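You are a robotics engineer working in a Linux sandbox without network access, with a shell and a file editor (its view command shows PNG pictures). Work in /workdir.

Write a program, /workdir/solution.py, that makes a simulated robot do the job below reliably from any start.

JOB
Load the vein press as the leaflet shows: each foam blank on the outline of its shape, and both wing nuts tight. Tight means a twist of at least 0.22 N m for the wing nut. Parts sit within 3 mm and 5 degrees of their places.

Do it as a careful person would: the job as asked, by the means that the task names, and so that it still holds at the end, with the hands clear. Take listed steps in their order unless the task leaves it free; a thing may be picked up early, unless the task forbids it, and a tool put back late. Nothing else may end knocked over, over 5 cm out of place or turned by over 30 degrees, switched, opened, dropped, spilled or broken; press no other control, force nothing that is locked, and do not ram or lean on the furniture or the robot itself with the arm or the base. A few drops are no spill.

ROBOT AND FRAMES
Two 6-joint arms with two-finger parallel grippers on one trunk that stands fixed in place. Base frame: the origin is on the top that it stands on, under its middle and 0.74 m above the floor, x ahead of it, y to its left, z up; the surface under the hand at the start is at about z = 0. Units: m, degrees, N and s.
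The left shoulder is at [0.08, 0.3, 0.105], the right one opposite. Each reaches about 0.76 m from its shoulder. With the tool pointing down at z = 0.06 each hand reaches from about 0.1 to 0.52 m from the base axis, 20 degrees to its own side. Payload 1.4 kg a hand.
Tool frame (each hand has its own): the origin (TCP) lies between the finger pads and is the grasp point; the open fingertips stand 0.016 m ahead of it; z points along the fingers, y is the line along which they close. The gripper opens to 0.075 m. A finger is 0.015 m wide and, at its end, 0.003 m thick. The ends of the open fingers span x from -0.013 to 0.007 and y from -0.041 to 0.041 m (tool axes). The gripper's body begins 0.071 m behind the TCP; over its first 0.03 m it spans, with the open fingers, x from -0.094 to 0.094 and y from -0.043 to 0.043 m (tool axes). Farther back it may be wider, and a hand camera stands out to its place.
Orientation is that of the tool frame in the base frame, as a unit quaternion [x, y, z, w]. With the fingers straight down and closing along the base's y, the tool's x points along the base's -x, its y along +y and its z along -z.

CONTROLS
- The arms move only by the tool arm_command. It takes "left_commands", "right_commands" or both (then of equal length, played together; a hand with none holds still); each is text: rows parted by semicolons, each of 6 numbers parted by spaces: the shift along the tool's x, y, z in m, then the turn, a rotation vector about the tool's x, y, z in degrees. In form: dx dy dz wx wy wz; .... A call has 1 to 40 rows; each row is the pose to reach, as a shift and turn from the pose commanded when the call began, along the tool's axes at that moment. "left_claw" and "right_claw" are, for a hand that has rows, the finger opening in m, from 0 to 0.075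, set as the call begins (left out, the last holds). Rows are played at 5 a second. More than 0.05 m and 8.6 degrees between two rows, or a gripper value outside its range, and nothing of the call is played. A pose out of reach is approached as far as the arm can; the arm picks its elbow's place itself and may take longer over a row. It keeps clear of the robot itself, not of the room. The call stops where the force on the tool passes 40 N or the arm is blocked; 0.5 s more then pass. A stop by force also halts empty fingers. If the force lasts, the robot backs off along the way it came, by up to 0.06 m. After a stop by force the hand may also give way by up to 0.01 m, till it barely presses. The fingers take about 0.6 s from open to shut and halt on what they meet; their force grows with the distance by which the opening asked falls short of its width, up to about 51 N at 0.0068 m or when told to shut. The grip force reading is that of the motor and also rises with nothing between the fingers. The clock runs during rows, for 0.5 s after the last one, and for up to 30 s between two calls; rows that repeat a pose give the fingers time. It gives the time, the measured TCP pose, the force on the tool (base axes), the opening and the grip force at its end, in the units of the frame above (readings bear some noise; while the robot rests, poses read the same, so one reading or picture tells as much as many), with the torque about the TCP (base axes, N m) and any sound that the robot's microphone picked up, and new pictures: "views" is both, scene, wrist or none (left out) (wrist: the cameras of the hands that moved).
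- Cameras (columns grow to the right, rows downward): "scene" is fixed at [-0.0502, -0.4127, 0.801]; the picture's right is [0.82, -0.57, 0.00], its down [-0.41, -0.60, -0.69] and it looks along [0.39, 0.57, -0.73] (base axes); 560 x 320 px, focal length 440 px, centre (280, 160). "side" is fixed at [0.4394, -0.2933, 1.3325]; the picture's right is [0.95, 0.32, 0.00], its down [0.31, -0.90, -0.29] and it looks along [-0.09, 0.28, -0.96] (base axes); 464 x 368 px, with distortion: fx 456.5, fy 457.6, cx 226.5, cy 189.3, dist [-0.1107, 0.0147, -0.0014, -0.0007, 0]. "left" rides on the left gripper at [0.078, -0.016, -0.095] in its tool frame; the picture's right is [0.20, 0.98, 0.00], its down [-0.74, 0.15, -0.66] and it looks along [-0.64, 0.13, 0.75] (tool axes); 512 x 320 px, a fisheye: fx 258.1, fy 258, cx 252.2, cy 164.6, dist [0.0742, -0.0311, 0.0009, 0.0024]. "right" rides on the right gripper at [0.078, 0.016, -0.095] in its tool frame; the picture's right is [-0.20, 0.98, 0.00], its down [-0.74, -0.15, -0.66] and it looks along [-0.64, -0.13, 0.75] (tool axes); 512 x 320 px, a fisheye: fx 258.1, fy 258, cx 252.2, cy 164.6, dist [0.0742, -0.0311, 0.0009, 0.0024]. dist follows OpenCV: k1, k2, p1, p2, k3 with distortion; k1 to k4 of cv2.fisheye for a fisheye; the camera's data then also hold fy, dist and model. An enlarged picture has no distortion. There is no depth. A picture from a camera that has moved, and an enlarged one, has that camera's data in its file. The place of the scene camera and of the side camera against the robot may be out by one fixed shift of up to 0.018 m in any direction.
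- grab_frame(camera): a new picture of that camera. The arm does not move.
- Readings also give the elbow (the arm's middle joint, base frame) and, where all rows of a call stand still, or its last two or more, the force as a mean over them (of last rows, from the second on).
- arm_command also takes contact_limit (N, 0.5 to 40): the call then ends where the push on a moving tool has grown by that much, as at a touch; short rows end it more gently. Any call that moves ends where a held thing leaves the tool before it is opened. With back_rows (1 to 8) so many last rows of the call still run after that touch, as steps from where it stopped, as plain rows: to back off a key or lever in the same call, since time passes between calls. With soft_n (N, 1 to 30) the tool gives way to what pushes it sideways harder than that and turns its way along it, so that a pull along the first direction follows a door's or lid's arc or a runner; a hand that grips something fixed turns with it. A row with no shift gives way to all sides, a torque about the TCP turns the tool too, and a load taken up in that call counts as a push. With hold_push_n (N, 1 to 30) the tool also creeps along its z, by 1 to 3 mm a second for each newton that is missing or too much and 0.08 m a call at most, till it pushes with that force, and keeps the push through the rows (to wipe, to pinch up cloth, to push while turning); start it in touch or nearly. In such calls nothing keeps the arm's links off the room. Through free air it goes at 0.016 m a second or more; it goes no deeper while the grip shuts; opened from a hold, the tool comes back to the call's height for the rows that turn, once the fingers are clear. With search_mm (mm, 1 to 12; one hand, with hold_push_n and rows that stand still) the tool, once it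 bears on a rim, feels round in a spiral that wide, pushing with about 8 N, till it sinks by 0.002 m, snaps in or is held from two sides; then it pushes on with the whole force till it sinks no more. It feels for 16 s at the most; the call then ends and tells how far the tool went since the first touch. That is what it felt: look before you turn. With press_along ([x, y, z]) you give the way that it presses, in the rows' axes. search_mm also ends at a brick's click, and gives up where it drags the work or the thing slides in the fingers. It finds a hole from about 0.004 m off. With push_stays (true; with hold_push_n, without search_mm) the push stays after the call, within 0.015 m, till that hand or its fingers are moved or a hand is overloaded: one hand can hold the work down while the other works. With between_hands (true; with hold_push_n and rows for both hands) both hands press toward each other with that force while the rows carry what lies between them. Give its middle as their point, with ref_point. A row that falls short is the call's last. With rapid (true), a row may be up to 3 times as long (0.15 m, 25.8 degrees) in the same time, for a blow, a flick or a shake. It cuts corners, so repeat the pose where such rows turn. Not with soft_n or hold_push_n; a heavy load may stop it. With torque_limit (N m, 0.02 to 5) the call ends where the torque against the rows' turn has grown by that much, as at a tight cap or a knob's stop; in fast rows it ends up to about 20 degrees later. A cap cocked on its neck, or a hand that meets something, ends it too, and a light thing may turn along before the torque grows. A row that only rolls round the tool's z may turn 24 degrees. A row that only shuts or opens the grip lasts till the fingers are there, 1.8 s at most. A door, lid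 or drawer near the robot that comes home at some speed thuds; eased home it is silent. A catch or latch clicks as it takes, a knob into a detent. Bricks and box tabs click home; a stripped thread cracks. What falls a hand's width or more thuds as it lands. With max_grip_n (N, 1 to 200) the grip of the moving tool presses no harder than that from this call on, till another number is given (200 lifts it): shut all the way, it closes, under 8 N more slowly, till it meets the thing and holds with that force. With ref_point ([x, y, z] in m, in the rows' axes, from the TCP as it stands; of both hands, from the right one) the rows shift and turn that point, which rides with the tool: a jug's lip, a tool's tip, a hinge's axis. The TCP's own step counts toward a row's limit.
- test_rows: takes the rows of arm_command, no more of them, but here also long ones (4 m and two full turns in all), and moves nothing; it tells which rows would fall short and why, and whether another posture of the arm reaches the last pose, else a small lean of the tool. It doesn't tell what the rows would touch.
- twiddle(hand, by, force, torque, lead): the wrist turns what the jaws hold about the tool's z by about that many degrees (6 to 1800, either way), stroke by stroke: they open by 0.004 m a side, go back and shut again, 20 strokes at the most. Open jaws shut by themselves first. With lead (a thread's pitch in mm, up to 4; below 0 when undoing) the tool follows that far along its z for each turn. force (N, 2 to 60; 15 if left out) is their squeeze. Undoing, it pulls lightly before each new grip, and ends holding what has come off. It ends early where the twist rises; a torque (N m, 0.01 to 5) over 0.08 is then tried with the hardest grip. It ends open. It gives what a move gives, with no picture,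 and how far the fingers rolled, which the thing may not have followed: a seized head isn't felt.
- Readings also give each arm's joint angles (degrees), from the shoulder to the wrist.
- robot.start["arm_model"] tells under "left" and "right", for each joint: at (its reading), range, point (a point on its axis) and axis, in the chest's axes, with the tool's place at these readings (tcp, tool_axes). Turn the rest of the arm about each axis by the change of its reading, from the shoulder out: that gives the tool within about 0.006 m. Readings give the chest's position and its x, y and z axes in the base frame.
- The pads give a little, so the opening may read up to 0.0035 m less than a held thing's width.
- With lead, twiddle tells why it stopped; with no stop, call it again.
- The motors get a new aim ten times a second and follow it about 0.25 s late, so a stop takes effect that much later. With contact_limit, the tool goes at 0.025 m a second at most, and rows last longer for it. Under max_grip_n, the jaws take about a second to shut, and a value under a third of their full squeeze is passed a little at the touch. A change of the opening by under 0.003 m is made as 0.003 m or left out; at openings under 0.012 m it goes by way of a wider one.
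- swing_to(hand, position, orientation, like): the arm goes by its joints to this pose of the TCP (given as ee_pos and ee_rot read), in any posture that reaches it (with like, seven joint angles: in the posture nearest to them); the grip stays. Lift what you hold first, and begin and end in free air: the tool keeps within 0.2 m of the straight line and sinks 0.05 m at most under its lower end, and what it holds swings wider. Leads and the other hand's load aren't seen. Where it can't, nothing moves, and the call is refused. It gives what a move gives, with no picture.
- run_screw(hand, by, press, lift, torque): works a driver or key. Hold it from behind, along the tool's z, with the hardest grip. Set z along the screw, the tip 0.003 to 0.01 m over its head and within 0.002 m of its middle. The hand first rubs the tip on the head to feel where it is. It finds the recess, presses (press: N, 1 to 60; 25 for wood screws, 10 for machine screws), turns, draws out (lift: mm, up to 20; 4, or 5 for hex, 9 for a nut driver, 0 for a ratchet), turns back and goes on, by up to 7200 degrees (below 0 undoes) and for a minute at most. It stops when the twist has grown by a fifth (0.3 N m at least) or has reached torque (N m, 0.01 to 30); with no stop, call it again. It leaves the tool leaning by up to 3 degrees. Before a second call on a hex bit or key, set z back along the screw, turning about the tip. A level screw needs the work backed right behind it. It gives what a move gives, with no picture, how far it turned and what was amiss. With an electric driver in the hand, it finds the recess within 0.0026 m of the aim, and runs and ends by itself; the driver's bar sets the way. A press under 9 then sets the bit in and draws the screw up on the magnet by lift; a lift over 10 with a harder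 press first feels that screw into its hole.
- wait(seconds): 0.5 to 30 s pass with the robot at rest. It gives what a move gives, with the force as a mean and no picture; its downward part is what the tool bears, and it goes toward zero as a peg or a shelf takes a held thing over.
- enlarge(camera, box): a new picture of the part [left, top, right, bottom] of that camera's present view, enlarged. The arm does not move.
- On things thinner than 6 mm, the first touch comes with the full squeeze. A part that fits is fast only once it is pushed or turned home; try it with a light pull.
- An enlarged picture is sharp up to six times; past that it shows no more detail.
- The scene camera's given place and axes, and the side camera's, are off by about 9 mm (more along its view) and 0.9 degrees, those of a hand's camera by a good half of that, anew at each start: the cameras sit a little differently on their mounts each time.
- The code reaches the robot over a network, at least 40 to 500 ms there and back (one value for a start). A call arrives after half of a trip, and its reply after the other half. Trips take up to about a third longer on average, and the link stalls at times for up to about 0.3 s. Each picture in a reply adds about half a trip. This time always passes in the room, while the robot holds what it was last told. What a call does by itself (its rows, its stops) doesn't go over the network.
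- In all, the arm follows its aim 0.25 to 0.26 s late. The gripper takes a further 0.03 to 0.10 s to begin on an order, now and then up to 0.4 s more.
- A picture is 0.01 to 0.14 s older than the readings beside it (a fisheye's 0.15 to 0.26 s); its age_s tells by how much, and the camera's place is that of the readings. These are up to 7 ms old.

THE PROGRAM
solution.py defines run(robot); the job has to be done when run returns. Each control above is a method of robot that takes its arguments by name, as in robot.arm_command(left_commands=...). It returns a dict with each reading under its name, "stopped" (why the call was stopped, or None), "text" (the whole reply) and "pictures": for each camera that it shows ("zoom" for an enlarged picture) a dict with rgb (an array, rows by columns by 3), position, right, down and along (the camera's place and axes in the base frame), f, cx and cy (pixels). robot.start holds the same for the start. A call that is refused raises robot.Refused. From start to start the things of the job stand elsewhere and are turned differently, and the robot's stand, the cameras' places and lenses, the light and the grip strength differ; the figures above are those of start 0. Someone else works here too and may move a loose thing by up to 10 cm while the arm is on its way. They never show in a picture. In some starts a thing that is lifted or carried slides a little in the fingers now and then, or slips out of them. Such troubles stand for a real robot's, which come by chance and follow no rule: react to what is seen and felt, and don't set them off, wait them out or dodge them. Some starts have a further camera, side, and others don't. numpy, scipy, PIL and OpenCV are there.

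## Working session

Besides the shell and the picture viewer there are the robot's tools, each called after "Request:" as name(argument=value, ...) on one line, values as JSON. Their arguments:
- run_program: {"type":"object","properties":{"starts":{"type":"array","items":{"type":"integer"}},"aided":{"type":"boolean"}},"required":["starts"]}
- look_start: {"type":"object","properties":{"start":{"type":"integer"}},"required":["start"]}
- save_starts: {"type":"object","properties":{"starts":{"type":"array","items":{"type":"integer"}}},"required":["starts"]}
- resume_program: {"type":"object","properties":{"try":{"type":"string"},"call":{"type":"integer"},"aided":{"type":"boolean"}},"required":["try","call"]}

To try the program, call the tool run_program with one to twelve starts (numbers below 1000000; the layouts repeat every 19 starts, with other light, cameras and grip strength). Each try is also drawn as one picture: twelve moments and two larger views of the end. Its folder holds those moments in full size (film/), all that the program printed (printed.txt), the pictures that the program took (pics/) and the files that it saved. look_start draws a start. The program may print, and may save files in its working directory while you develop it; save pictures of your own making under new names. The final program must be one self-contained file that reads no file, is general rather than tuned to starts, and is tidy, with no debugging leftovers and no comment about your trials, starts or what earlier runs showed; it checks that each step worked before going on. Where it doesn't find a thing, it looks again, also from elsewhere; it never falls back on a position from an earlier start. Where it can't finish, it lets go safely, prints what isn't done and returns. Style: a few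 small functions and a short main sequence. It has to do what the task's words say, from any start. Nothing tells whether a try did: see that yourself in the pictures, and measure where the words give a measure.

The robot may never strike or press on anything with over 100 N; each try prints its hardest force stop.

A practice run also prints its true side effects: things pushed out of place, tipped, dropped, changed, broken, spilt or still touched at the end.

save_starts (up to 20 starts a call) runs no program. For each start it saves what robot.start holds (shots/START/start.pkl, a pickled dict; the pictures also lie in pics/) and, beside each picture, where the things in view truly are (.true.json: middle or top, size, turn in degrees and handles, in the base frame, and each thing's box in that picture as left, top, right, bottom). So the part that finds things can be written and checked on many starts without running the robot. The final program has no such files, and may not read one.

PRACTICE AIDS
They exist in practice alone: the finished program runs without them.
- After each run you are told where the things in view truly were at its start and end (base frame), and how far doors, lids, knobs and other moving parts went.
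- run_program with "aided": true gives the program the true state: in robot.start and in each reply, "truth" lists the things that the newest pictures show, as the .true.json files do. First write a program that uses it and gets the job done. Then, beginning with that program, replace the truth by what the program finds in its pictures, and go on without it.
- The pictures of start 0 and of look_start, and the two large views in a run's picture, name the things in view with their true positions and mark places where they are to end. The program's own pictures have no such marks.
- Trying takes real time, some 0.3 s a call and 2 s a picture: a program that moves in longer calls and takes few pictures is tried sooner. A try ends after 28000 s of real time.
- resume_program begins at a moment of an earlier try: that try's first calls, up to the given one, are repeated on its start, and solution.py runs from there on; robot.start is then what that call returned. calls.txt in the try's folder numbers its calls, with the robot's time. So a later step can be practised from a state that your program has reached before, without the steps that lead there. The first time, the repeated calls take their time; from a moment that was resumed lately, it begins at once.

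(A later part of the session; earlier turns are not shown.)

View /tmp/m0.png

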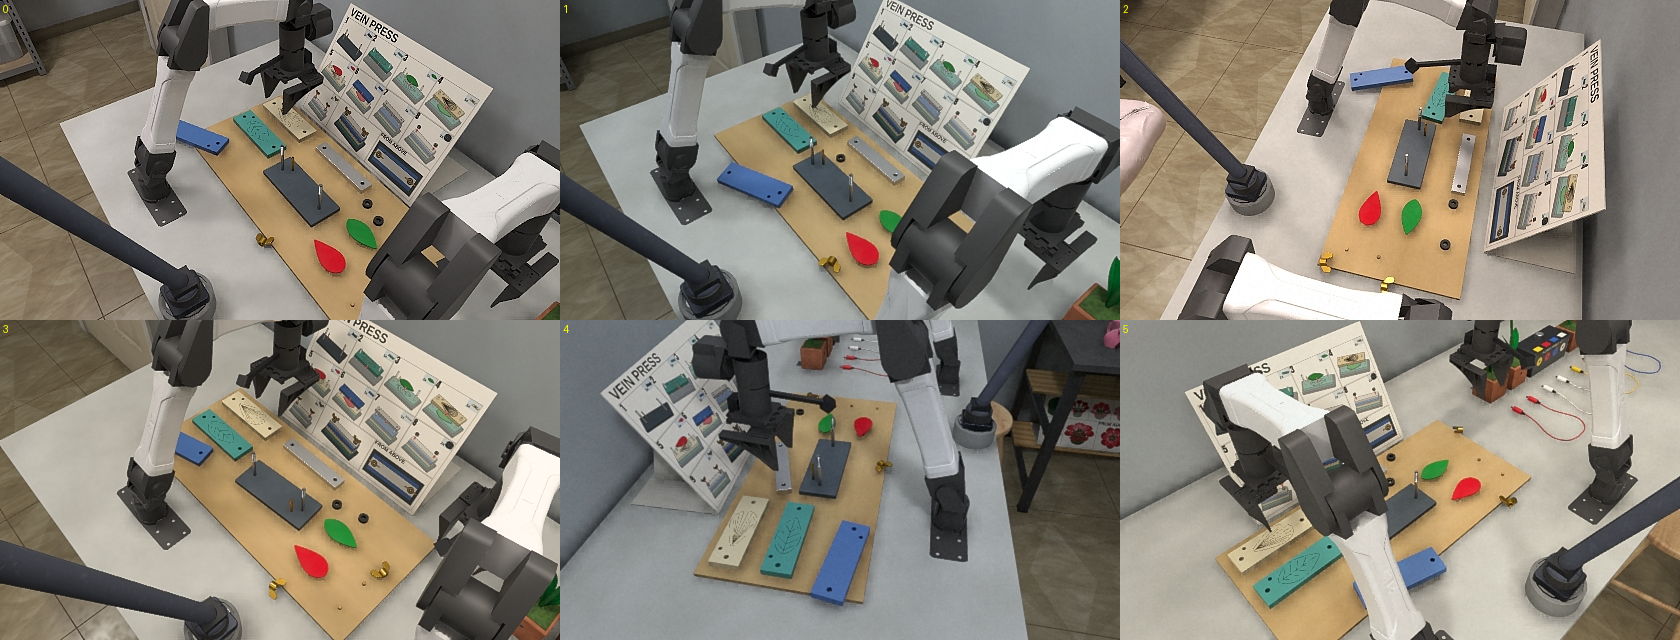

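View /tmp/m1.png

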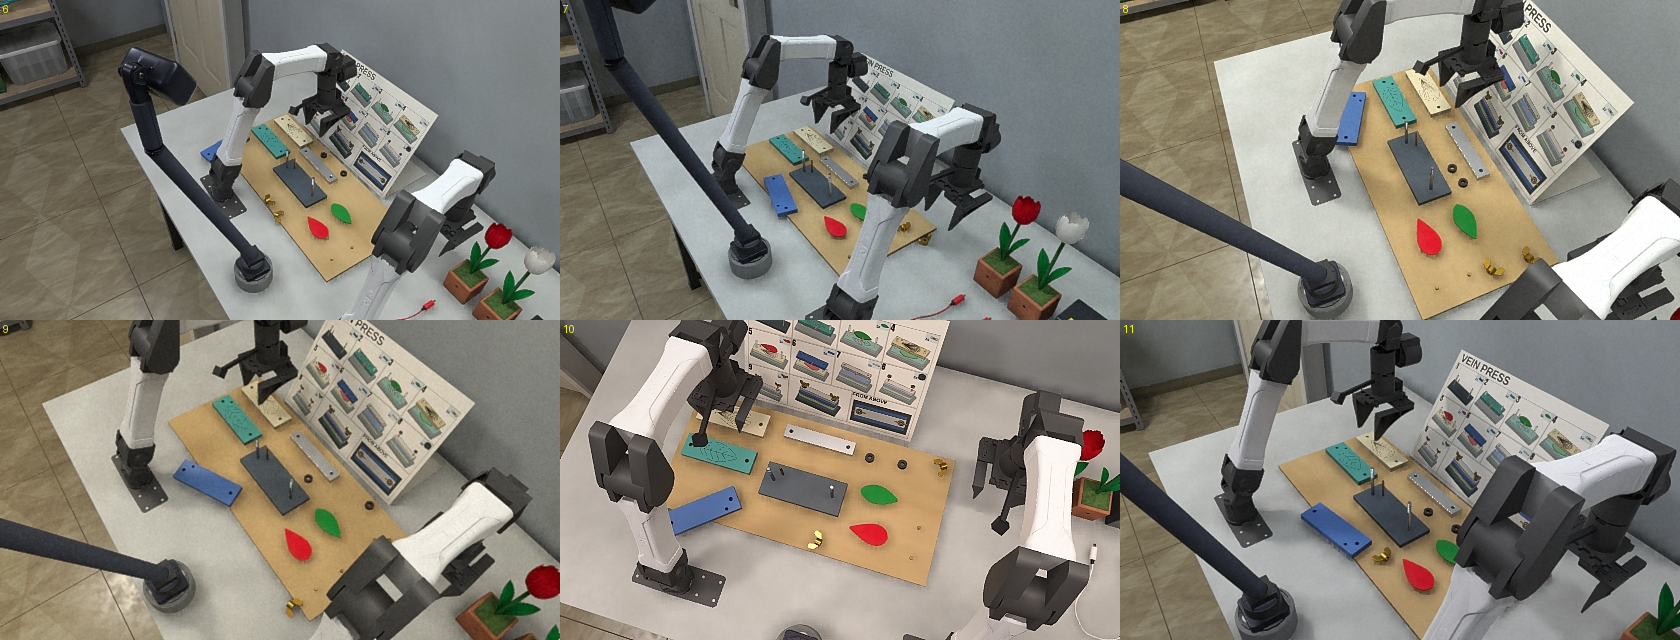

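View /tmp/m2.png

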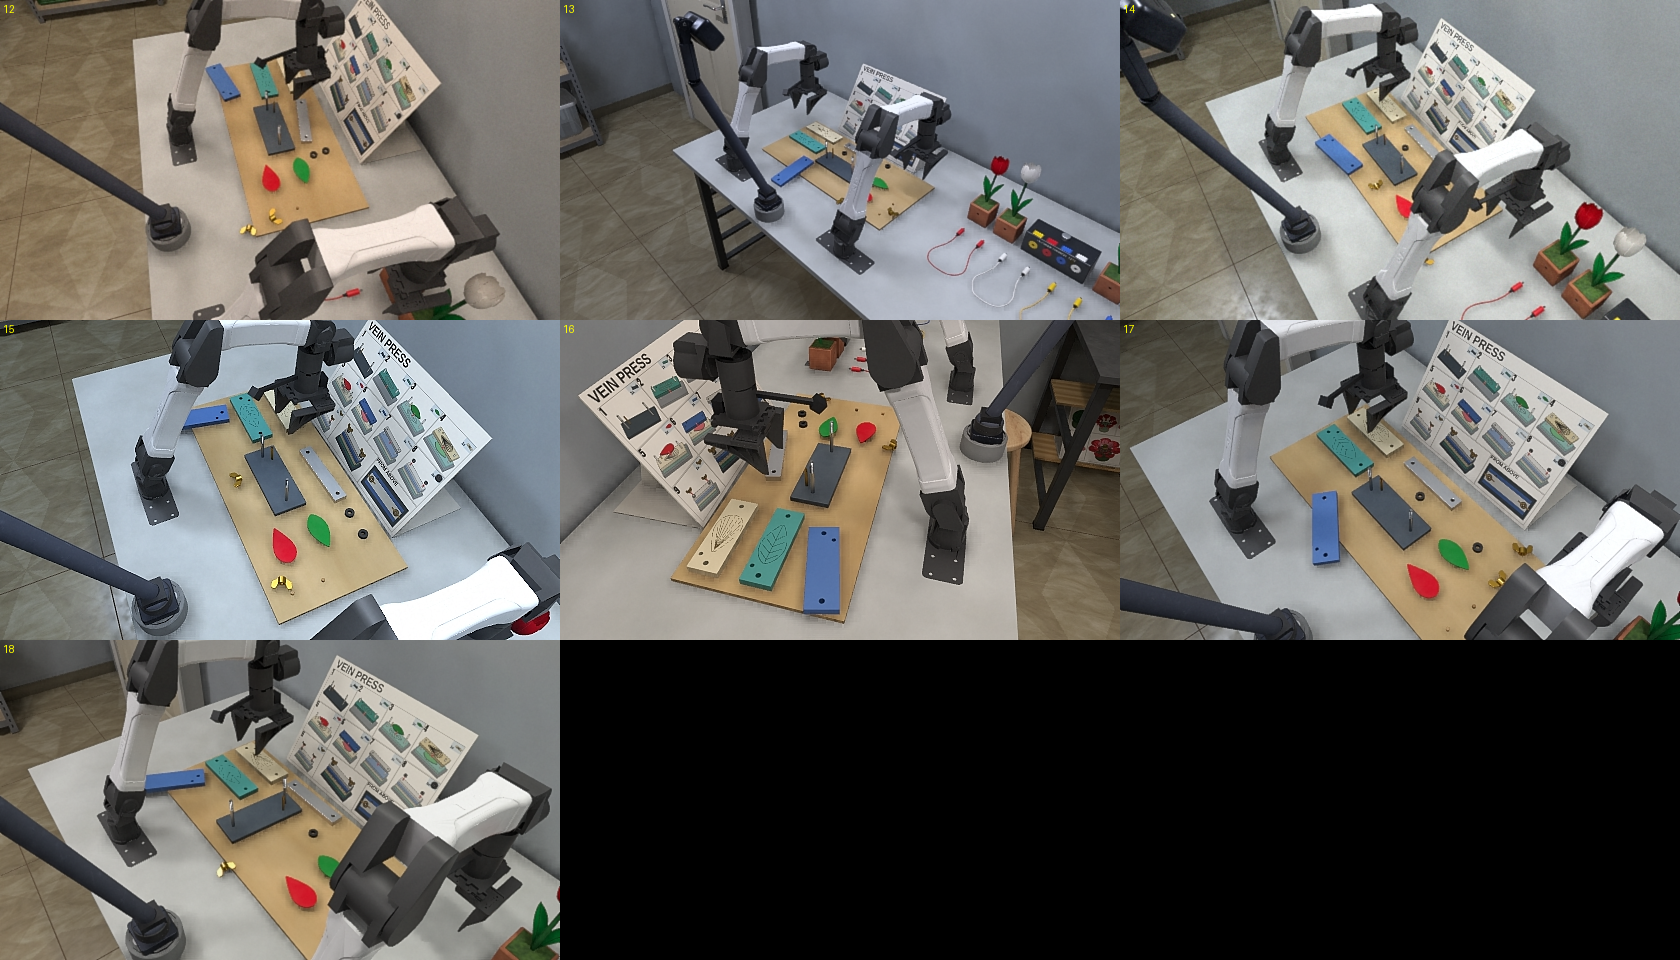

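```bash
mkdir -p /workdir/dev && cd /workdir; cat > solution.py <<'E'
import os, sys, time, pickle
import numpy as np
from scipy.spatial.transform import Rotation as Rot

def pose(r,h):
    return np.array(r[h+"_ee_pos"]), Rot.from_quat(r[h+"_ee_rot"])
def down(yaw=0,pitch=0,roll=0):
    return Rot.from_euler('z',yaw,degrees=True)*Rot.from_quat([0,1,0,0])*Rot.from_euler('yx',[pitch,roll],degrees=True)
class Arm:
    def __init__(s,robot,h):
        s.robot,s.h=robot,h
        s.p,s.R=pose(robot.start,h)
    def go(s,p,R,step=0.03,hold=2,**kw):
        p=np.array(p,float)
        d=s.R.inv().apply(p-s.p); w=(s.R.inv()*R).as_rotvec(degrees=True)
        n=int(max(1,np.ceil(np.linalg.norm(d)/step),np.ceil(np.linalg.norm(w)/8)))
        rows=[np.r_[d,w]*min(1,(i+1)/n) for i in range(n+hold)]
        txt=';'.join(' '.join('%.5f'%v for v in r) for r in rows)
        t=time.time()
        r=s.robot.arm_command(**{s.h+'_commands':txt},**kw)
        s.p,s.R=p,R
        mp,mR=pose(r,s.h)
        print(s.h,'t',r['t'],'real %.2f'%(time.time()-t),'err',np.round((mp-p)*1e3,1),np.round((mR*R.inv()).as_rotvec(degrees=True),2),r['stopped'],r[s.h+'_joint angles'],r[s.h+'_ft_force'])
        return r
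def run(robot):
    print(os.getcwd(), os.path.exists('/workdir/dev'), os.cpu_count())
    L=Arm(robot,'left'); Rr=Arm(robot,'right')
    r=L.go([0.36,0.28,0.2],down())
    print(r['text']); print(r)
    r=robot.enlarge(camera='scene',box=[200,0,380,110])
    r=L.go([0.36,0.1,0.17],down(0,0),views='wrist')
    r=L.go([0.33,0.1,0.13],down(0,15),views='wrist')
    for box in ([0,0,256,160],[256,0,512,160],[128,0,384,160],[128,80,384,240]):
        t=time.time()
        r=robot.enlarge(camera='left',box=box); print(r['text'],time.time()-t,{k:v for k,v in r['pictures']['zoom'].items() if k!='rgb'})
    r=robot.enlarge(camera='scene',box=[230,60,380,200])
    r=L.go([0.33,0.25,0.2],down(0,0))
    r=Rr.go([0.40,-0.19,0.08],down(0,0),views='wrist')
    r=Rr.go([0.39,-0.19,0.05],down(0,0),views='wrist')
    r=robot.enlarge(camera='right',box=[160,20,352,140])
    r=Rr.go([0.36,-0.07,0.07],down(0,0),views='both')
E
```

```text
(no output)
```

Request:
run_program(starts=[0], aided=true)

```text
start 0: the program ran to its end; ended at 14 s after 14 calls; force stops 0; side effects: none; picture: runs/003_start0/film.png
truly, at the start (base frame, m): press base middle [0.33, 0.1, 0.056], turned -90.0 degrees; teal mould middle [0.355, 0.315, 0.016], turned -90.0 degrees; foam leaf blank middle [0.363, -0.071, 0.019], turned -90.0 degrees; cream mould middle [0.45, 0.315, 0.016], turned -90.0 degrees; foam petal blank middle [0.275, -0.07, 0.019], turned -90.0 degrees; blue mould middle [0.216, 0.399, 0.016], turned 117.0 degrees; clamp bar middle [0.455, 0.1, 0.016], turned -90.0 degrees; thick washer middle [0.418, -0.064, 0.014], turned -152.0 degrees; thick washer middle [0.43, -0.016, 0.014], turned -139.0 degrees; wing nut middle [0.351, -0.188, 0.018], turned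 83.0 degrees; wing nut middle [0.192, 0.04, 0.008], turned 115.0 degrees; red plug middle [0.376, -0.409, 0.007], turned -90.0 degrees; red plug middle [0.376, -0.481, 0.007], turned -90.0 degrees; press work board middle [0.35, 0.1, 0.009], turned -90.0 degrees; red lead middle [0.267, -0.445, 0.003]; vein press leaflet middle [0.605, 0.137, 0.133], turned -90.0 degrees
truly, at the end (base frame, m): press base middle [0.33, 0.1, 0.056], turned -90.0 degrees; teal mould middle [0.355, 0.315, 0.016], turned -90.0 degrees; foam leaf blank middle [0.363, -0.071, 0.019], turned -90.0 degrees; cream mould middle [0.45, 0.315, 0.016], turned -90.0 degrees; foam petal blank middle [0.275, -0.07, 0.019], turned -90.0 degrees; blue mould middle [0.216, 0.399, 0.016], turned 117.0 degrees; clamp bar middle [0.455, 0.1, 0.016], turned -90.0 degrees; thick washer middle [0.418, -0.064, 0.014], turned -152.0 degrees; thick washer middle [0.43, -0.016, 0.014], turned -139.0 degrees; wing nut middle [0.351, -0.188, 0.018], turned 83.0 degrees; wing nut middle [0.192, 0.04, 0.008], turned 115.0 degrees; press work board middle [0.35, 0.1, 0.009], turned -90.0 degrees; vein press leaflet middle [0.605, 0.137, 0.133], turned -90.0 degrees; red plug middle [0.376, -0.409, 0.007], turned -90.0 degrees; red lead middle [0.267, -0.445, 0.003]; red plug middle [0.376, -0.481, 0.007], turned -90.0 degrees
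, 0.048], 'yaw': -90.0, 'tilt': 90, 'foot_top_z': [0.0, 0.014]}, {'name': 'red lead', 'centre': [0.267, -0.445, 0.003], 'corners': [[0.218, -0.4, 0.002], [0.222, -0.492, 0.002], [0.354, -0.481, 0.007], [0.354, -0.409, 0.007]], 'top_z': 0.007}, {'name': 'press work board', 'centre': [0.35, 0.1, 0.009], 'size': [0.64, 0.3, 0.017], 'yaw': -90.0, 'tilt': 0, 'foot_top_z': [0.0, 0.017]}, {'name': 'vein press leaflet', 'centre': [0.605, 0.137, 0.133], 'size': [0.42, 0.193, 0.265], 'yaw': -90.0, 'tilt': 0, 'foot_top_z': [0.0, 0.265]}], 'pictures': {}}
left t 3.8 real 1.29 err [ 16.1   7.3 -33.6] [-1.26 -0.11 -0.23] None [27.7, 31.5, 0.0, 61.7, 86.1, 88.9, 27.5] [-4.0, 1.7, -1.8]
left t 4.9 real 0.87 err [ 28.5   7.1 -20.5] [-0.68 -6.85  0.09] None [27.6, 34.5, 0.0, 65.0, 87.4, 85.7, 27.4] [-1.1, 1.2, -0.7]
1.17 times; it has an f, cx and cy of its own 0.5009365081787109 {'position': array([0.2955, 0.0927, 0.2138]), 'right': array([-0.2013,  0.9794,  0.0183]), 'down': array([0.8236, 0.1592, 0.5443]), 'along': array([ 0.5302,  0.1246, -0.8387]), 'f': 300.7, 'cx': 506.8, 'cy': 424.0, 'age_s': 0.208}
0.93 times; it has an f, cx and cy of its own 0.5430645942687988 {'position': array([0.2955, 0.0927, 0.2138]), 'right': array([-0.2013,  0.9794,  0.0183]), 'down': array([0.8237, 0.1592, 0.5443]), 'along': array([ 0.5302,  0.1246, -0.8387]), 'f': 240.4, 'cx': -3.7, 'cy': 515.2, 'age_s': 0.211}
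1.63 times; it has an f, cx and cy of its own 0.5074524879455566 {'position': array([0.2955, 0.0927, 0.2138]), 'right': array([-0.2013,  0.9794,  0.0183]), 'down': array([0.8237, 0.1592, 0.5443]), 'along': array([ 0.5302,  0.1247, -0.8387]), 'f': 420.5, 'cx': 246.7, 'cy': 425.1, 'age_s': 0.235}
1.81 times; it has an f, cx and cy of its own 0.5449144840240479 {'position': array([0.2955, 0.0927, 0.2138]), 'right': array([-0.2013,  0.9794,  0.0183]), 'down': array([0.8237, 0.1592, 0.5442]), 'along': array([ 0.5301,  0.1247, -0.8387]), 'f': 466.6, 'cx': 247.0, 'cy': 265.6, 'age_s': 0.224}
left t 8.1 real 0.70 err [ 17.9   5.7 -27.9] [-0.69 -4.47  0.34] None [7.5, 10.6, 0.0, 81.6, 83.2, 90.0, 7.9] [2.6, -0.8, 0.6]
right t 10.1 real 1.23 err [-2.2  0.7  4.3] [0.57 0.23 0.34] None [15.9, 28.5, 0.0, 78.1, 73.4, 89.3, 15.7] [3.8, -0.4, 1.4]
right t 11.6 real 0.75 err [-0.3  0.7 -0.2] [0.34 1.03 0.11] None [16.2, 28.4, 0.0, 86.4, 66.0, 89.3, 16.2] [2.4, -0.1, 0.9]
right t 13.8 real 1.16 err [-0.5  1.7  4.3] [ 1.15 -0.11  0.23] None [33.6, 31.9, 0.0, 75.1, 72.2, 89.1, 33.5] [-3.2, -2.7, -1.6]
```

```bash
cd /workdir; head -c 2500 runs/003_start0/printed.txt; ls runs/003_start0/pics; cat > dev/mont.py <<'E'
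import sys
from PIL import Image, ImageDraw
def mont(files,out,cols=3,scale=1):
    ims=[Image.open(f).convert('RGB') for f in files]
    if scale!=1: ims=[i.resize((int(i.width*scale),int(i.height*scale)),Image.LANCZOS) for i in ims]
    w=max(i.width for i in ims);h=max(i.height for i in ims)
    W=Image.new('RGB',(w*min(cols,len(ims)),h*((len(ims)+cols-1)//cols)))
    for k,(i,f) in enumerate(zip(ims,files)):
        ImageDraw.Draw(i).text((3,3),f.split('/')[-1][:-4],fill='yellow')
        W.paste(i,(w*(k%cols),h*(k//cols)))
    W.save(out)
if __name__=='__main__':
    mont(sys.argv[3:],'/tmp/v.png',int(sys.argv[1]),float(sys.argv[2]))
E
python3 dev/mont.py 3 1 $(ls runs/003_start0/pics/*.png | grep -v 000_)
```

```text
/workdir/runs/003_start0 True 2
left t 1.2 real 0.42 err [ 16.5   7.  -44.5] [-0.57  1.03 -0.23] None [1.8, 21.5, 0.0, 72.1, 87.4, 89.4, 1.7] [0.1, 0.5, -0.6]
t: 1.2
left_ee_pos: [0.3765, 0.287, 0.1555]
left_ee_rot: [0.002, 1.0, -0.005, -0.009]
left_ft_force: [0.1, 0.5, -0.6]
left_ft_torque: [0.01, -0.06, -0.04]
left_grip_width: 0.075
left_grasp_force: 0.1
left_joint angles: [1.8, 21.5, 0.0, 72.1, 87.4, 89.4, 1.7]
left_elbow: [0.177, 0.2959, 0.3508]
left hand out of reach, approached as far as the arm can: row 3 (row 3: joint 4 at its end (1 is at the shoulder); short by 0.019 m and 0.0 degrees)
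right_ee_pos: [0.398, -0.2947, 0.1207]
right_ee_rot: [0.002, 1.0, 0.007, -0.011]
right_ft_force: [0.3, -0.1, -0.2]
right_ft_torque: [0.0, -0.02, -0.03]
right_grip_width: 0.075
right_grasp_force: 0.2
right_joint angles: [0.4, 26.1, 0.0, 73.6, 81.6, 89.2, 0.6]
right_elbow: [0.196, -0.2989, 0.3421]
left joints allow a turn about the tool's z of: [120.0, -120.0]
chest position: [-0.0, -0.0001, 0.1051]
chest axes: [[1.0, 0.0, 0.0], [0.0, 1.0, 0.0], [0.0, 0.0, 1.0]]
{'stopped': None, 'text': "t: 1.2\nleft_ee_pos: [0.3765, 0.287, 0.1555]\nleft_ee_rot: [0.002, 1.0, -0.005, -0.009]\nleft_ft_force: [0.1, 0.5, -0.6]\nleft_ft_torque: [0.01, -0.06, -0.04]\nleft_grip_width: 0.075\nleft_grasp_force: 0.1\nleft_joint angles: [1.8, 21.5, 0.0, 72.1, 87.4, 89.4, 1.7]\nleft_elbow: [0.177, 0.2959, 0.3508]\nleft hand out of reach, approached as far as the arm can: row 3 (row 3: joint 4 at its end (1 is at the shoulder); short by 0.019 m and 0.0 degrees)\nright_ee_pos: [0.398, -0.2947, 0.1207]\nright_ee_rot: [0.002, 1.0, 0.007, -0.011]\nright_ft_force: [0.3, -0.1, -0.2]\nright_ft_torque: [0.0, -0.02, -0.03]\nright_grip_width: 0.075\nright_grasp_force: 0.2\nright_joint angles: [0.4, 26.1, 0.0, 73.6, 81.6, 89.2, 0.6]\nright_elbow: [0.196, -0.2989, 0.3421]\nleft joints allow a turn about the tool's z of: [120.0, -120.0]\nchest position: [-0.0, -0.0001, 0.1051]\nchest axes: [[1.0, 0.0, 0.0], [0.0, 1.0, 0.0], [0.0, 0.0, 1.0]]", 't': 1.2, 'left_ee_pos': [0.3765, 0.287, 0.1555], 'left_ee_rot': [0.002, 1.0, -0.005, -0.009], 'left_ft_force': [0.1, 0.5, -0.6], 'left_ft_torque': [0.01, -0.06, -0.04], 'left_grip_width': 0.075, 'left_grasp_force': 0.1, 'left_joint angles': [1.8, 21.5, 0.0, 72.1, 87.4, 89.4, 1.7], 'left_elbow': [0.177, 0.2959, 0.3508], 'left hand out of reach, approached as far as the arm can':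 'row 3 (row 3: joint 4 at its end (1 is at the shoulder); short by 0.019 m and 0.0 degrees)'000_left.json
000_left.png
000_right.json
000_right.png
000_scene.json
000_scene.png
000_side.json
000_side.png
002_zoom.json
002_zoom.png
003_left.json
003_left.png
004_left.json
004_left.png
005_zoom.json
005_zoom.png
007_zoom.json
007_zoom.png
008_zoom.json
008_zoom.png
009_zoom.json
009_zoom.png
010_zoom.json
010_zoom.png
012_right.json
012_right.png
014_right.json
014_right.png
015_zoom.json
015_zoom.png
016_right.json
016_right.png
016_scene.json
016_scene.png
```

View /tmp/v.png

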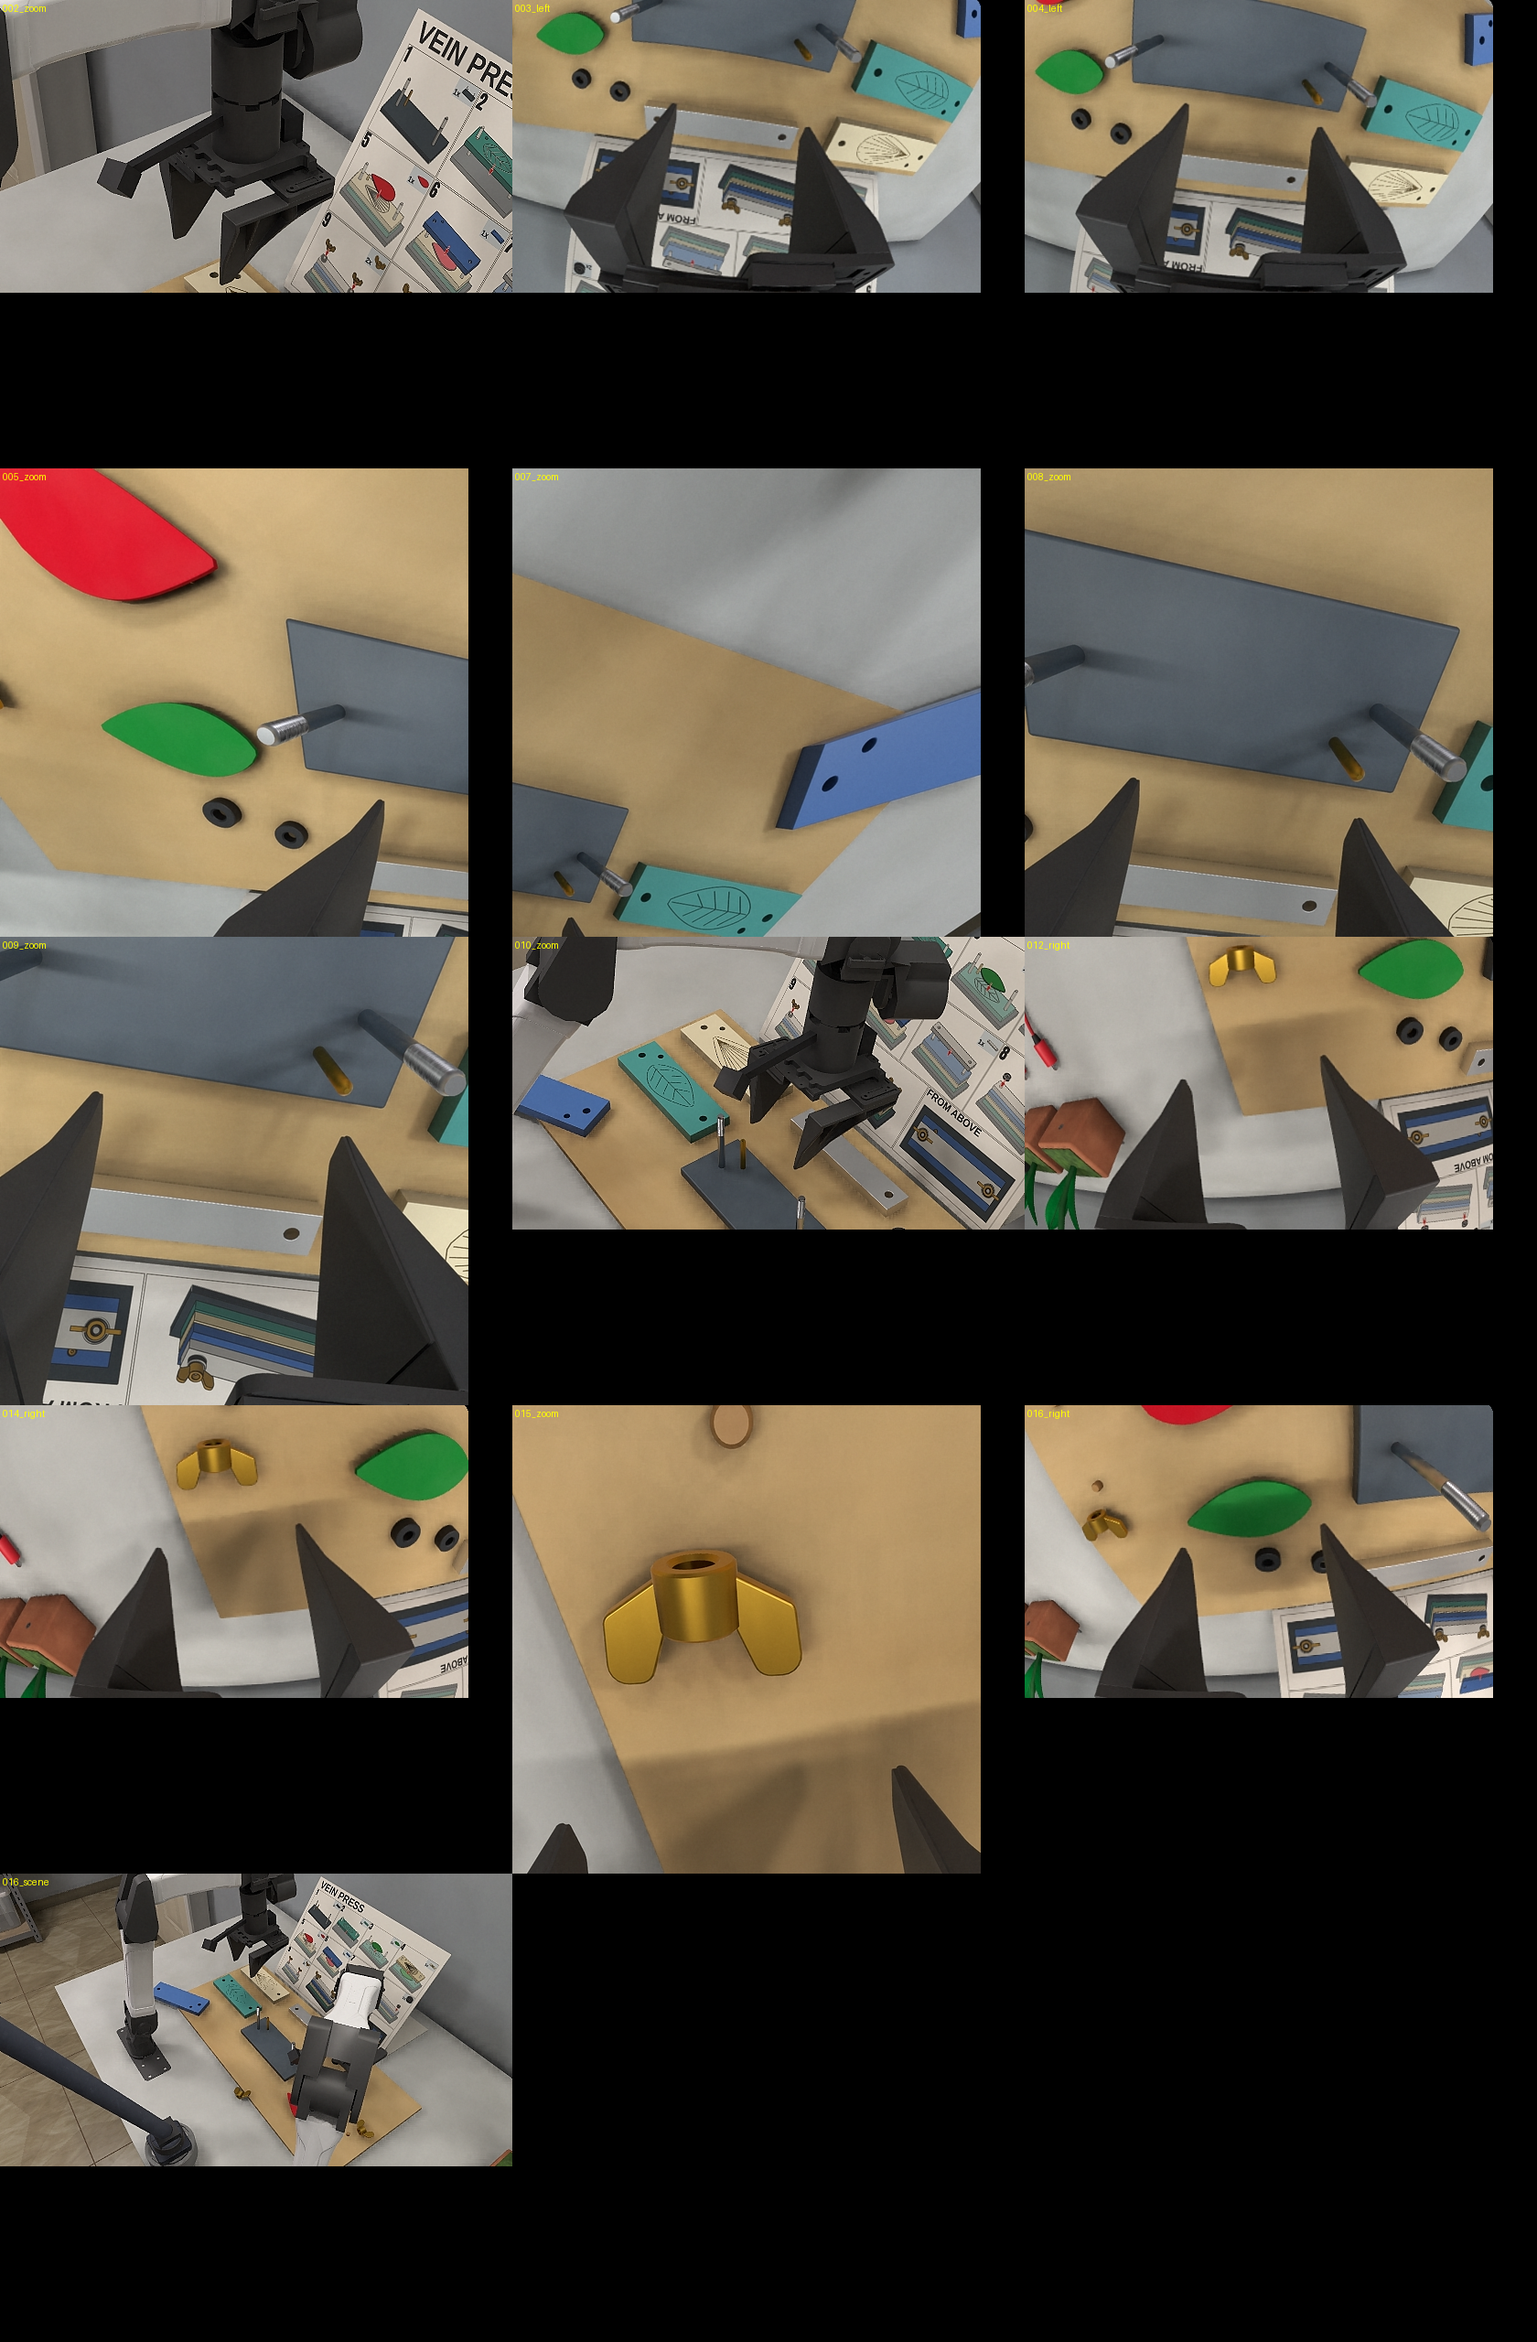

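```bash
cd /workdir; cat > dev/kin.py <<'E'
import pickle, numpy as np
from scipy.spatial.transform import Rotation as Rot
from scipy.optimize import least_squares
IDX=[0,1,3,4,5,6]
def rv(w):
    return Rot.from_rotvec(w).as_matrix()
class Chain:
    def __init__(s,start,h):
        m=start['arm_model'][h]
        s.at=np.radians(m['at'])[IDX]; s.rng=np.radians(m['range'])[IDX]
        c=np.array(start['chest position'])
        s.pt=np.array(m['point'])[IDX]+c; s.ax=np.array(m['axis'])[IDX]; s.ax/=np.linalg.norm(s.ax,axis=1)[:,None]
        s.T0=np.eye(4); s.T0[:3,:3]=Rot.from_matrix(np.array(m['tool_axes']).T).as_matrix(); s.T0[:3,3]=np.array(m['tcp'])+c
    def fk(s,q,full=False):
        T=np.eye(4); ax=[];pt=[]
        for a,p,d in zip(s.ax,s.pt,q-s.at):
            ax.append(T[:3,:3]@a); pt.append(T[:3,:3]@p+T[:3,3])
            E=np.eye(4); E[:3,:3]=rv(a*d); E[:3,3]=p-E[:3,:3]@p; T=T@E
        return (T@s.T0,np.array(ax),np.array(pt)) if full else T@s.T0
    def ik(s,T,q0=None):
        q=s.at.copy() if q0 is None else q0.copy()
        for i in range(60):
            F,ax,pt=s.fk(q,True)
            e=np.r_[T[:3,3]-F[:3,3],0.2*Rot.from_matrix(T[:3,:3]@F[:3,:3].T).as_rotvec()]
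            if np.linalg.norm(e)<1e-6: break
            J=np.c_[np.cross(ax,F[:3,3]-pt),0.2*ax].T
            d=np.linalg.solve(J.T@J+1e-5*np.eye(6),J.T@e); q+=d*min(1,0.4/np.abs(d).max())
        return q,np.linalg.norm(e)
def tool(p,yaw=0,pitch=0,roll=0):
    T=np.eye(4);T[:3,3]=p
    T[:3,:3]=(Rot.from_euler('z',yaw,degrees=True)*Rot.from_quat([0,1,0,0])*Rot.from_euler('yx',[pitch,roll],degrees=True)).as_matrix();return T
if __name__=='__main__':
    np.set_printoptions(precision=1,suppress=True,linewidth=150)
    st=pickle.load(open('shots/0/start.pkl','rb')); C=Chain(st,'left')
    print(np.round(C.fk(np.radians([27.7,31.5,61.7,86.1,88.9,27.5]))[:3,3]*1e3,1))
    for pitch in (0,-10,-20,-30,-45,15,30):
        print('pitch',pitch, tool([0,0,0],0,pitch)[:3,2].round(2))
        for z in (0.02,0.06,0.1,0.125,0.14,0.16,0.2):
            o=[]
            for r in np.arange(0.1,0.56,0.05):
                q,e=C.ik(tool([0.06+r,0.3,z],0,pitch)); o.append(np.degrees(q[3]) if e<1e-4 else np.nan)
            print(' z',z,np.array(o))
    for s in range(19):
        st=pickle.load(open(f'shots/{s}/start.pkl','rb'))
        print(s,st['left_ee_pos'],st['right_ee_pos'],st['arm_model']['left']['point'][0],st['chest position'],{k:(v['rgb'].shape,v['f'],v.get('model')) for k,v in st['pictures'].items() if k!='right'})
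E
python3 dev/kin.py
```

```text
[376.5 107.2 136.1]
pitch 0 [ 0.  0. -1.]
 z 0.02 [57.1 52.2 50.7 51.6 54.6 59.4 66.6 79.1  nan  nan]
 z 0.06 [67.8 62.7 60.6 60.8 63.2 67.7 75.1 91.7  nan  nan]
 z 0.1 [77.2 72.3 70.  69.9 72.  76.5 84.7  nan  nan  nan]
 z 0.125 [82.7 78.1 75.7 75.6 77.6 82.3 91.9  nan  nan  nan]
 z 0.14 [85.9 81.4 79.1 79.  81.1 86.  97.3  nan  nan  nan]
 z 0.16 [90.1 85.8 83.6 83.6 85.9 91.3  nan  nan  nan  nan]
 z 0.2 [ 98.4  94.6  92.8  93.1  96.2 104.4   nan   nan   nan   nan]
pitch -10 [ 0.2  0.  -1. ]
 z 0.02 [55.8 47.2 42.9 41.7 42.9 46.  51.1 58.8 73.6  nan]
 z 0.06 [65.7 57.8 53.2 51.4 52.  54.6 59.4 67.5  nan  nan]
 z 0.1 [74.3 67.2 62.7 60.7 61.  63.4 68.3 77.7  nan  nan]
 z 0.125 [79.4 72.7 68.4 66.5 66.6 69.1 74.3 86.1  nan  nan]
 z 0.14 [82.3 75.9 71.8 69.9 70.1 72.6 78.2 93.8  nan  nan]
 z 0.16 [86.1 80.2 76.2 74.4 74.7 77.4 83.8  nan  nan  nan]
 z 0.2 [93.8 88.5 85.1 83.6 84.4 88.1 99.2  nan  nan  nan]
pitch -20 [ 0.3  0.  -0.9]
 z 0.02 [56.2 43.2 35.3 31.6 30.9 32.4 35.9 41.4 49.6 67.7]
 z 0.06 [64.5 53.5 46.  41.9 40.5 41.5 44.4 49.6 58.4  nan]
 z 0.1 [71.8 62.4 55.6 51.5 49.9 50.4 53.2 58.5 69.   nan]
 z 0.125 [76.2 67.5 61.2 57.2 55.6 56.1 58.9 64.6 78.4  nan]
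 z 0.14 [78.7 70.5 64.4 60.6 59.  59.5 62.4 68.5  nan  nan]
 z 0.16 [82.1 74.4 68.7 65.1 63.5 64.1 67.2 74.3  nan  nan]
 z 0.2 [89.  82.2 77.1 73.9 72.8 73.8 78.  91.6  nan  nan]
pitch -30 [ 0.5  0.  -0.9]
 z 0.02 [58.8 40.9 28.3 21.3 18.4 18.4 20.5 24.5 30.5 39.4]
 z 0.06 [64.4 50.1 39.3 32.3 28.8 28.  29.4 32.9 38.6 48. ]
 z 0.1 [69.9 58.  48.6 42.2 38.5 37.3 38.4 41.5 47.3 58.8]
 z 0.125 [73.3 62.6 54.  47.9 44.3 43.1 44.  47.1 53.3 68.8]
 z 0.14 [75.3 65.3 57.1 51.2 47.7 46.5 47.4 50.6 57.2  nan]
 z 0.16 [78.2 68.8 61.1 55.6 52.2 51.  52.  55.4 62.9  nan]
 z 0.2 [84.  75.8 69.1 64.1 61.2 60.2 61.6 66.  79.8  nan]
pitch -45 [ 0.7  0.  -0.7]
 z 0.02 [67.6 42.8 20.   5.2 -2.2 -4.6 -4.1 -1.4  2.9  8.9]
 z 0.06 [66.8 47.9 30.6 17.8 10.1  6.5  5.9  7.6 11.1 16.7]
 z 0.1 [68.2 52.9 39.  28.1 20.8 16.8 15.6 16.6 19.6 24.9]
 z 0.125 [69.7 56.1 43.7 33.8 26.9 22.9 21.4 22.2 25.1 30.4]
 z 0.14 [70.8 58.  46.4 37.1 30.4 26.4 24.9 25.5 28.4 33.9]
 z 0.16 [72.5 60.6 49.9 41.2 34.9 31.  29.4 30.1 32.9 38.7]
 z 0.2 [76.4 66.  56.8 49.2 43.5 40.  38.5 39.3 42.5 49.7]
pitch 15 [-0.3  0.  -1. ]
 z 0.02 [61.2 60.8 62.6 66.3 71.8 79.8 93.7  nan  nan  nan]
 z 0.06 [ 72.   70.7  71.7  74.8  79.9  87.9 108.2   nan   nan   nan]
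 z 0.1 [82.  80.2 80.8 83.4 88.4 97.2  nan  nan  nan  nan]
 z 0.125 [ 87.9  86.   86.4  88.9  94.1 104.1   nan   nan   nan   nan]
 z 0.14 [ 91.3  89.5  89.8  92.3  97.7 109.1   nan   nan   nan   nan]
 z 0.16 [ 95.8  94.   94.3  97.  102.7 119.2   nan   nan   nan   nan]
 z 0.2 [104.7 103.1 103.7 106.9 114.8   nan   nan   nan   nan   nan]
pitch 30 [-0.5  0.  -0.9]
 z 0.02 [ 67.   70.   74.6  80.7  89.1 102.6   nan   nan   nan   nan]
 z 0.06 [ 77.2  79.1  82.8  88.4  96.5 112.    nan   nan   nan   nan]
 z 0.1 [ 87.   88.1  91.2  96.4 104.8   nan   nan   nan   nan   nan]
 z 0.125 [ 93.   93.7  96.6 101.7 110.7   nan   nan   nan   nan   nan]
 z 0.14 [ 96.5  97.1  99.9 105.1 114.5   nan   nan   nan   nan   nan]
 z 0.16 [101.1 101.6 104.3 109.7 120.4   nan   nan   nan   nan   nan]
 z 0.2 [110.2 110.7 113.6 119.8   nan   nan   nan   nan   nan   nan]
0 [0.3978, 0.2951, 0.1157] [0.398, -0.2949, 0.1207] [0.06, 0.3, -0.0409] [-0.0, -0.0001, 0.1051] {'scene': ((320, 560, 3), 439.6, None), 'left': ((320, 512, 3), 258.1, 'fisheye'), 'side': ((368, 464, 3), 456.5, 'radial')}
1 [0.3965, 0.2945, 0.1157] [0.398, -0.2951, 0.1213] [0.06, 0.3, -0.0409] [0.0001, 0.0001, 0.105] {'scene': ((320, 560, 3), 439.6, None), 'left': ((320, 512, 3), 258.1, 'fisheye'), 'side': ((368, 464, 3), 456.5, 'radial')}
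2 [0.3938, 0.2944, 0.1221] [0.3982, -0.2956, 0.1226] [0.06, 0.3, -0.0409] [-0.0, -0.0002, 0.105] {'scene': ((320, 560, 3), 439.6, None), 'left': ((320, 512, 3), 258.1, 'fisheye'), 'side': ((368, 464, 3), 406.4, 'radial')}
3 [0.3997, 0.2947, 0.1138] [0.3885, -0.2203, 0.1207] [0.06, 0.3, -0.0409] [0.0001, 0.0, 0.105] {'scene': ((320, 560, 3), 439.6, None), 'left': ((320, 512, 3), 258.1, 'fisheye'), 'side': ((368, 464, 3), 413.7, 'radial')}
4 [0.3944, 0.295, 0.1205] [0.3938, -0.2952, 0.1254] [0.06, 0.3, -0.0409] [-0.0001, 0.0002, 0.1052] {'scene': ((320, 560, 3), 411.0, None), 'left': ((320, 512, 3), 258.1, 'fisheye'), 'side': ((368, 464, 3), 456.5, 'radial')}
5 [0.3973, 0.2947, 0.1297] [0.3946, -0.2947, 0.1281] [0.06, 0.3, -0.0409] [0.0001, -0.0002, 0.105] {'scene': ((320, 560, 3), 439.6, None), 'left': ((320, 512, 3), 258.1, 'fisheye'), 'side': ((368, 464, 3), 456.5, 'radial')}
6 [0.3973, 0.2943, 0.1246] [0.3855, -0.2207, 0.1296] [0.06, 0.3, -0.0409] [-0.0001, -0.0001, 0.1049] {'scene': ((320, 560, 3), 439.6, None), 'left': ((320, 512, 3), 258.1, 'fisheye'), 'side': ((368, 464, 3), 456.5, 'radial')}
7 [0.4001, 0.2945, 0.1138] [0.3877, -0.2197, 0.1208] [0.06, 0.3, -0.0409] [-0.0001, 0.0, 0.1048] {'scene': ((320, 560, 3), 439.6, None), 'left': ((320, 512, 3), 258.1, 'fisheye'), 'side': ((368, 464, 3), 456.5, 'radial')}
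8 [0.3986, 0.2943, 0.1248] [0.3888, -0.2196, 0.1261] [0.06, 0.3, -0.0409] [0.0, -0.0001, 0.1049] {'scene': ((320, 560, 3), 439.6, None), 'left': ((320, 512, 3), 258.1, 'fisheye'), 'side': ((368, 464, 3), 456.5, 'radial')}
9 [0.3987, 0.2945, 0.1158] [0.3982, -0.294, 0.1207] [0.06, 0.3, -0.0409] [-0.0, -0.0001, 0.105] {'scene': ((320, 560, 3), 406.7, None), 'left': ((320, 512, 3), 258.1, 'fisheye'), 'side': ((368, 464, 3), 456.5, 'radial')}
10 [0.3983, 0.2955, 0.1156] [0.3979, -0.2954, 0.1206] [0.06, 0.3, -0.0409] [0.0, -0.0, 0.1052] {'scene': ((320, 560, 3), 439.6, None), 'left': ((320, 512, 3), 258.1, 'fisheye'), 'side': ((368, 464, 3), 456.5, 'radial')}
11 [0.3977, 0.2942, 0.1153] [0.4003, -0.2948, 0.1201] [0.06, 0.3, -0.0409] [0.0, 0.0001, 0.1051] {'scene': ((320, 560, 3), 439.6, None), 'left': ((320, 512, 3), 258.1, 'fisheye'), 'side': ((368, 464, 3), 444.1, 'radial')}
12 [0.3968, 0.2941, 0.1209] [0.3954, -0.2958, 0.1265] [0.06, 0.3, -0.0409] [-0.0001, -0.0001, 0.105] {'scene': ((320, 560, 3), 364.7, None), 'left': ((320, 512, 3), 258.1, 'fisheye'), 'side': ((368, 464, 3), 397.7, 'radial')}
13 [0.3979, 0.2947, 0.1256] [0.3952, -0.2955, 0.128] [0.06, 0.3, -0.0409] [-0.0001, 0.0, 0.1052] {'scene': ((320, 560, 3), 439.6, None), 'left': ((320, 512, 3), 258.1, 'fisheye'), 'side': ((368, 464, 3), 456.5, 'radial')}
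14 [0.3979, 0.295, 0.1163] [0.3988, -0.2952, 0.121] [0.06, 0.3, -0.0409] [-0.0001, -0.0003, 0.105] {'scene': ((320, 560, 3), 439.6, None), 'left': ((320, 512, 3), 258.1, 'fisheye'), 'side': ((368, 464, 3), 456.5, 'radial')}
15 [0.3984, 0.2945, 0.1044] [0.3965, -0.2944, 0.1266] [0.06, 0.3, -0.0409] [-0.0001, -0.0, 0.105] {'scene': ((320, 560, 3), 439.6, None), 'left': ((320, 512, 3), 258.1, 'fisheye'), 'side': ((368, 464, 3), 410.0, 'radial')}
16 [0.3974, 0.2946, 0.1222] [0.3966, -0.2942, 0.1268] [0.06, 0.3, -0.0409] [-0.0001, -0.0002, 0.1051] {'scene': ((320, 560, 3), 417.3, None), 'left': ((320, 512, 3), 258.1, 'fisheye'), 'side': ((368, 464, 3), 456.5, 'radial')}
17 [0.3969, 0.2946, 0.1151] [0.3979, -0.2952, 0.1206] [0.06, 0.3, -0.0409] [-0.0, 0.0, 0.1051] {'scene': ((320, 560, 3), 439.6, None), 'left': ((320, 512, 3), 258.1, 'fisheye'), 'side': ((368, 464, 3), 456.5, 'radial')}
18 [0.3987, 0.2946, 0.1166] [0.3977, -0.2947, 0.1219] [0.06, 0.3, -0.0409] [-0.0001, -0.0, 0.1051] {'scene': ((320, 560, 3), 439.6, None), 'left': ((320, 512, 3), 258.1, 'fisheye'), 'side': ((368, 464, 3), 456.5, 'radial')}
```

```bash
cd /workdir; cat > dev/rig.py <<'E'
import sys, time, pickle, numpy as np
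from scipy.spatial.transform import Rotation as Rot
from kin import *
np.set_printoptions(precision=2,suppress=True,linewidth=170)
def Tof(r,h):
    T=np.eye(4);T[:3,3]=r[h+'_ee_pos'];T[:3,:3]=Rot.from_quat(r[h+'_ee_rot']).as_matrix();return T
class Rec:
    """records every call"""
    def __init__(s,robot):
        s.r=robot;s.start=robot.start;s.Refused=robot.Refused;s.log=[('start',{},robot.start)]
    def __getattr__(s,n):
        def f(**kw):
            o=getattr(s.r,n)(**kw); s.log.append((n,kw,o)); return o
        return f
    def save(s):
        pickle.dump(s.log,open('log.pkl','wb'))
class Arm:
    def __init__(s,robot,h,C=None):
        s.robot,s.h=robot,h
        s.T=Tof(robot.start,h); s.C=C or Chain(robot.start,h); s.last=robot.start
    def go(s,T,step=0.035,hold=2,astep=8,quiet=False,**kw):
        D=np.linalg.inv(s.T)@T
        d=D[:3,3]; w=Rot.from_matrix(D[:3,:3]).as_rotvec(degrees=True)
        n=int(max(1,np.ceil(np.linalg.norm(d)/step),np.ceil(np.linalg.norm(w)/astep)))
        rows=[np.r_[d,w]*min(1,(i+1)/n) for i in range(n+hold)]
        txt=';'.join(' '.join('%.5f'%v for v in r) for r in rows)
        if 'claw' in kw: kw[s.h+'_claw']=kw.pop('claw')
        r=s.robot.arm_command(**{s.h+'_commands':txt},**kw)
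        s.T=T; s.last=r
        M=Tof(r,s.h)
        if not quiet: print(s.h,'t',r['t'],'err',(M[:3,3]-T[:3,3])*1e3,Rot.from_matrix(M[:3,:3]@T[:3,:3].T).as_rotvec(degrees=True),r['stopped'],r[s.h+'_joint angles'],r[s.h+'_ft_force'],r[s.h+'_grip_width'],[k+v for k,v in r.items() if 'reach' in k])
        return r
    def ok(s,T,m=4):
        q,e=s.C.ik(T); return e<1e-4 and (q>s.C.rng[:,0]+np.radians(m)).all() and (q<s.C.rng[:,1]-np.radians(m)).all()
E
cat > solution.py <<'E'
import sys; sys.path.insert(0,'/workdir/dev')
from rig import *
def run(robot):
    R=Rec(robot)
    tr={t['name']:t for t in robot.start['truth']}
    B=np.array(tr['press base']['centre'])
    rng=np.random.default_rng(1)
    A={h:Arm(R,h) for h in ('left','right')}
    for h,sg in (('left',1),('right',-1)):
        A[h].go(tool([0.28,0.36*sg,0.17],0,-15))
    for h,sg in (('left',1),('right',-1)):
        a=A[h]; n=0
        while n<22:
            T=tool([B[0]+rng.uniform(-.12,.06),B[1]+rng.uniform(-.15,.15),rng.uniform(.135,.2)],rng.uniform(-150,150),0,0)
            T[:3,:3]=rv(np.r_[rng.normal(size=2)*0.35,0])@T[:3,:3]
            if not a.ok(T,6): continue
            c=T[:3,3]+T[:3,:3]@[.078,0,-.095]; ax=T[:3,:3]@[-.64,.13*sg,.75]
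            v=B*[1,1,.4]-c
            if c[2]<0.16 or c[0]>0.46: continue
            vt=T[:3,:3].T@v; el=np.degrees(np.arctan2(-vt[0],vt[2]))
            if not(18<el<42) or v@ax/np.linalg.norm(v)<0.93: continue
            q0,_=a.C.ik(a.T);q1,_=a.C.ik(T)
            if abs(q0[5]-q1[5])>1.6: continue
            a.go(T,views='wrist',hold=3); n+=1
            r=R.enlarge(camera=h,box=[106,10,406,250])
        a.go(tool([0.28,0.36*sg,0.17],0,-15))
    R.save()
E
```

```text
(no output)
```

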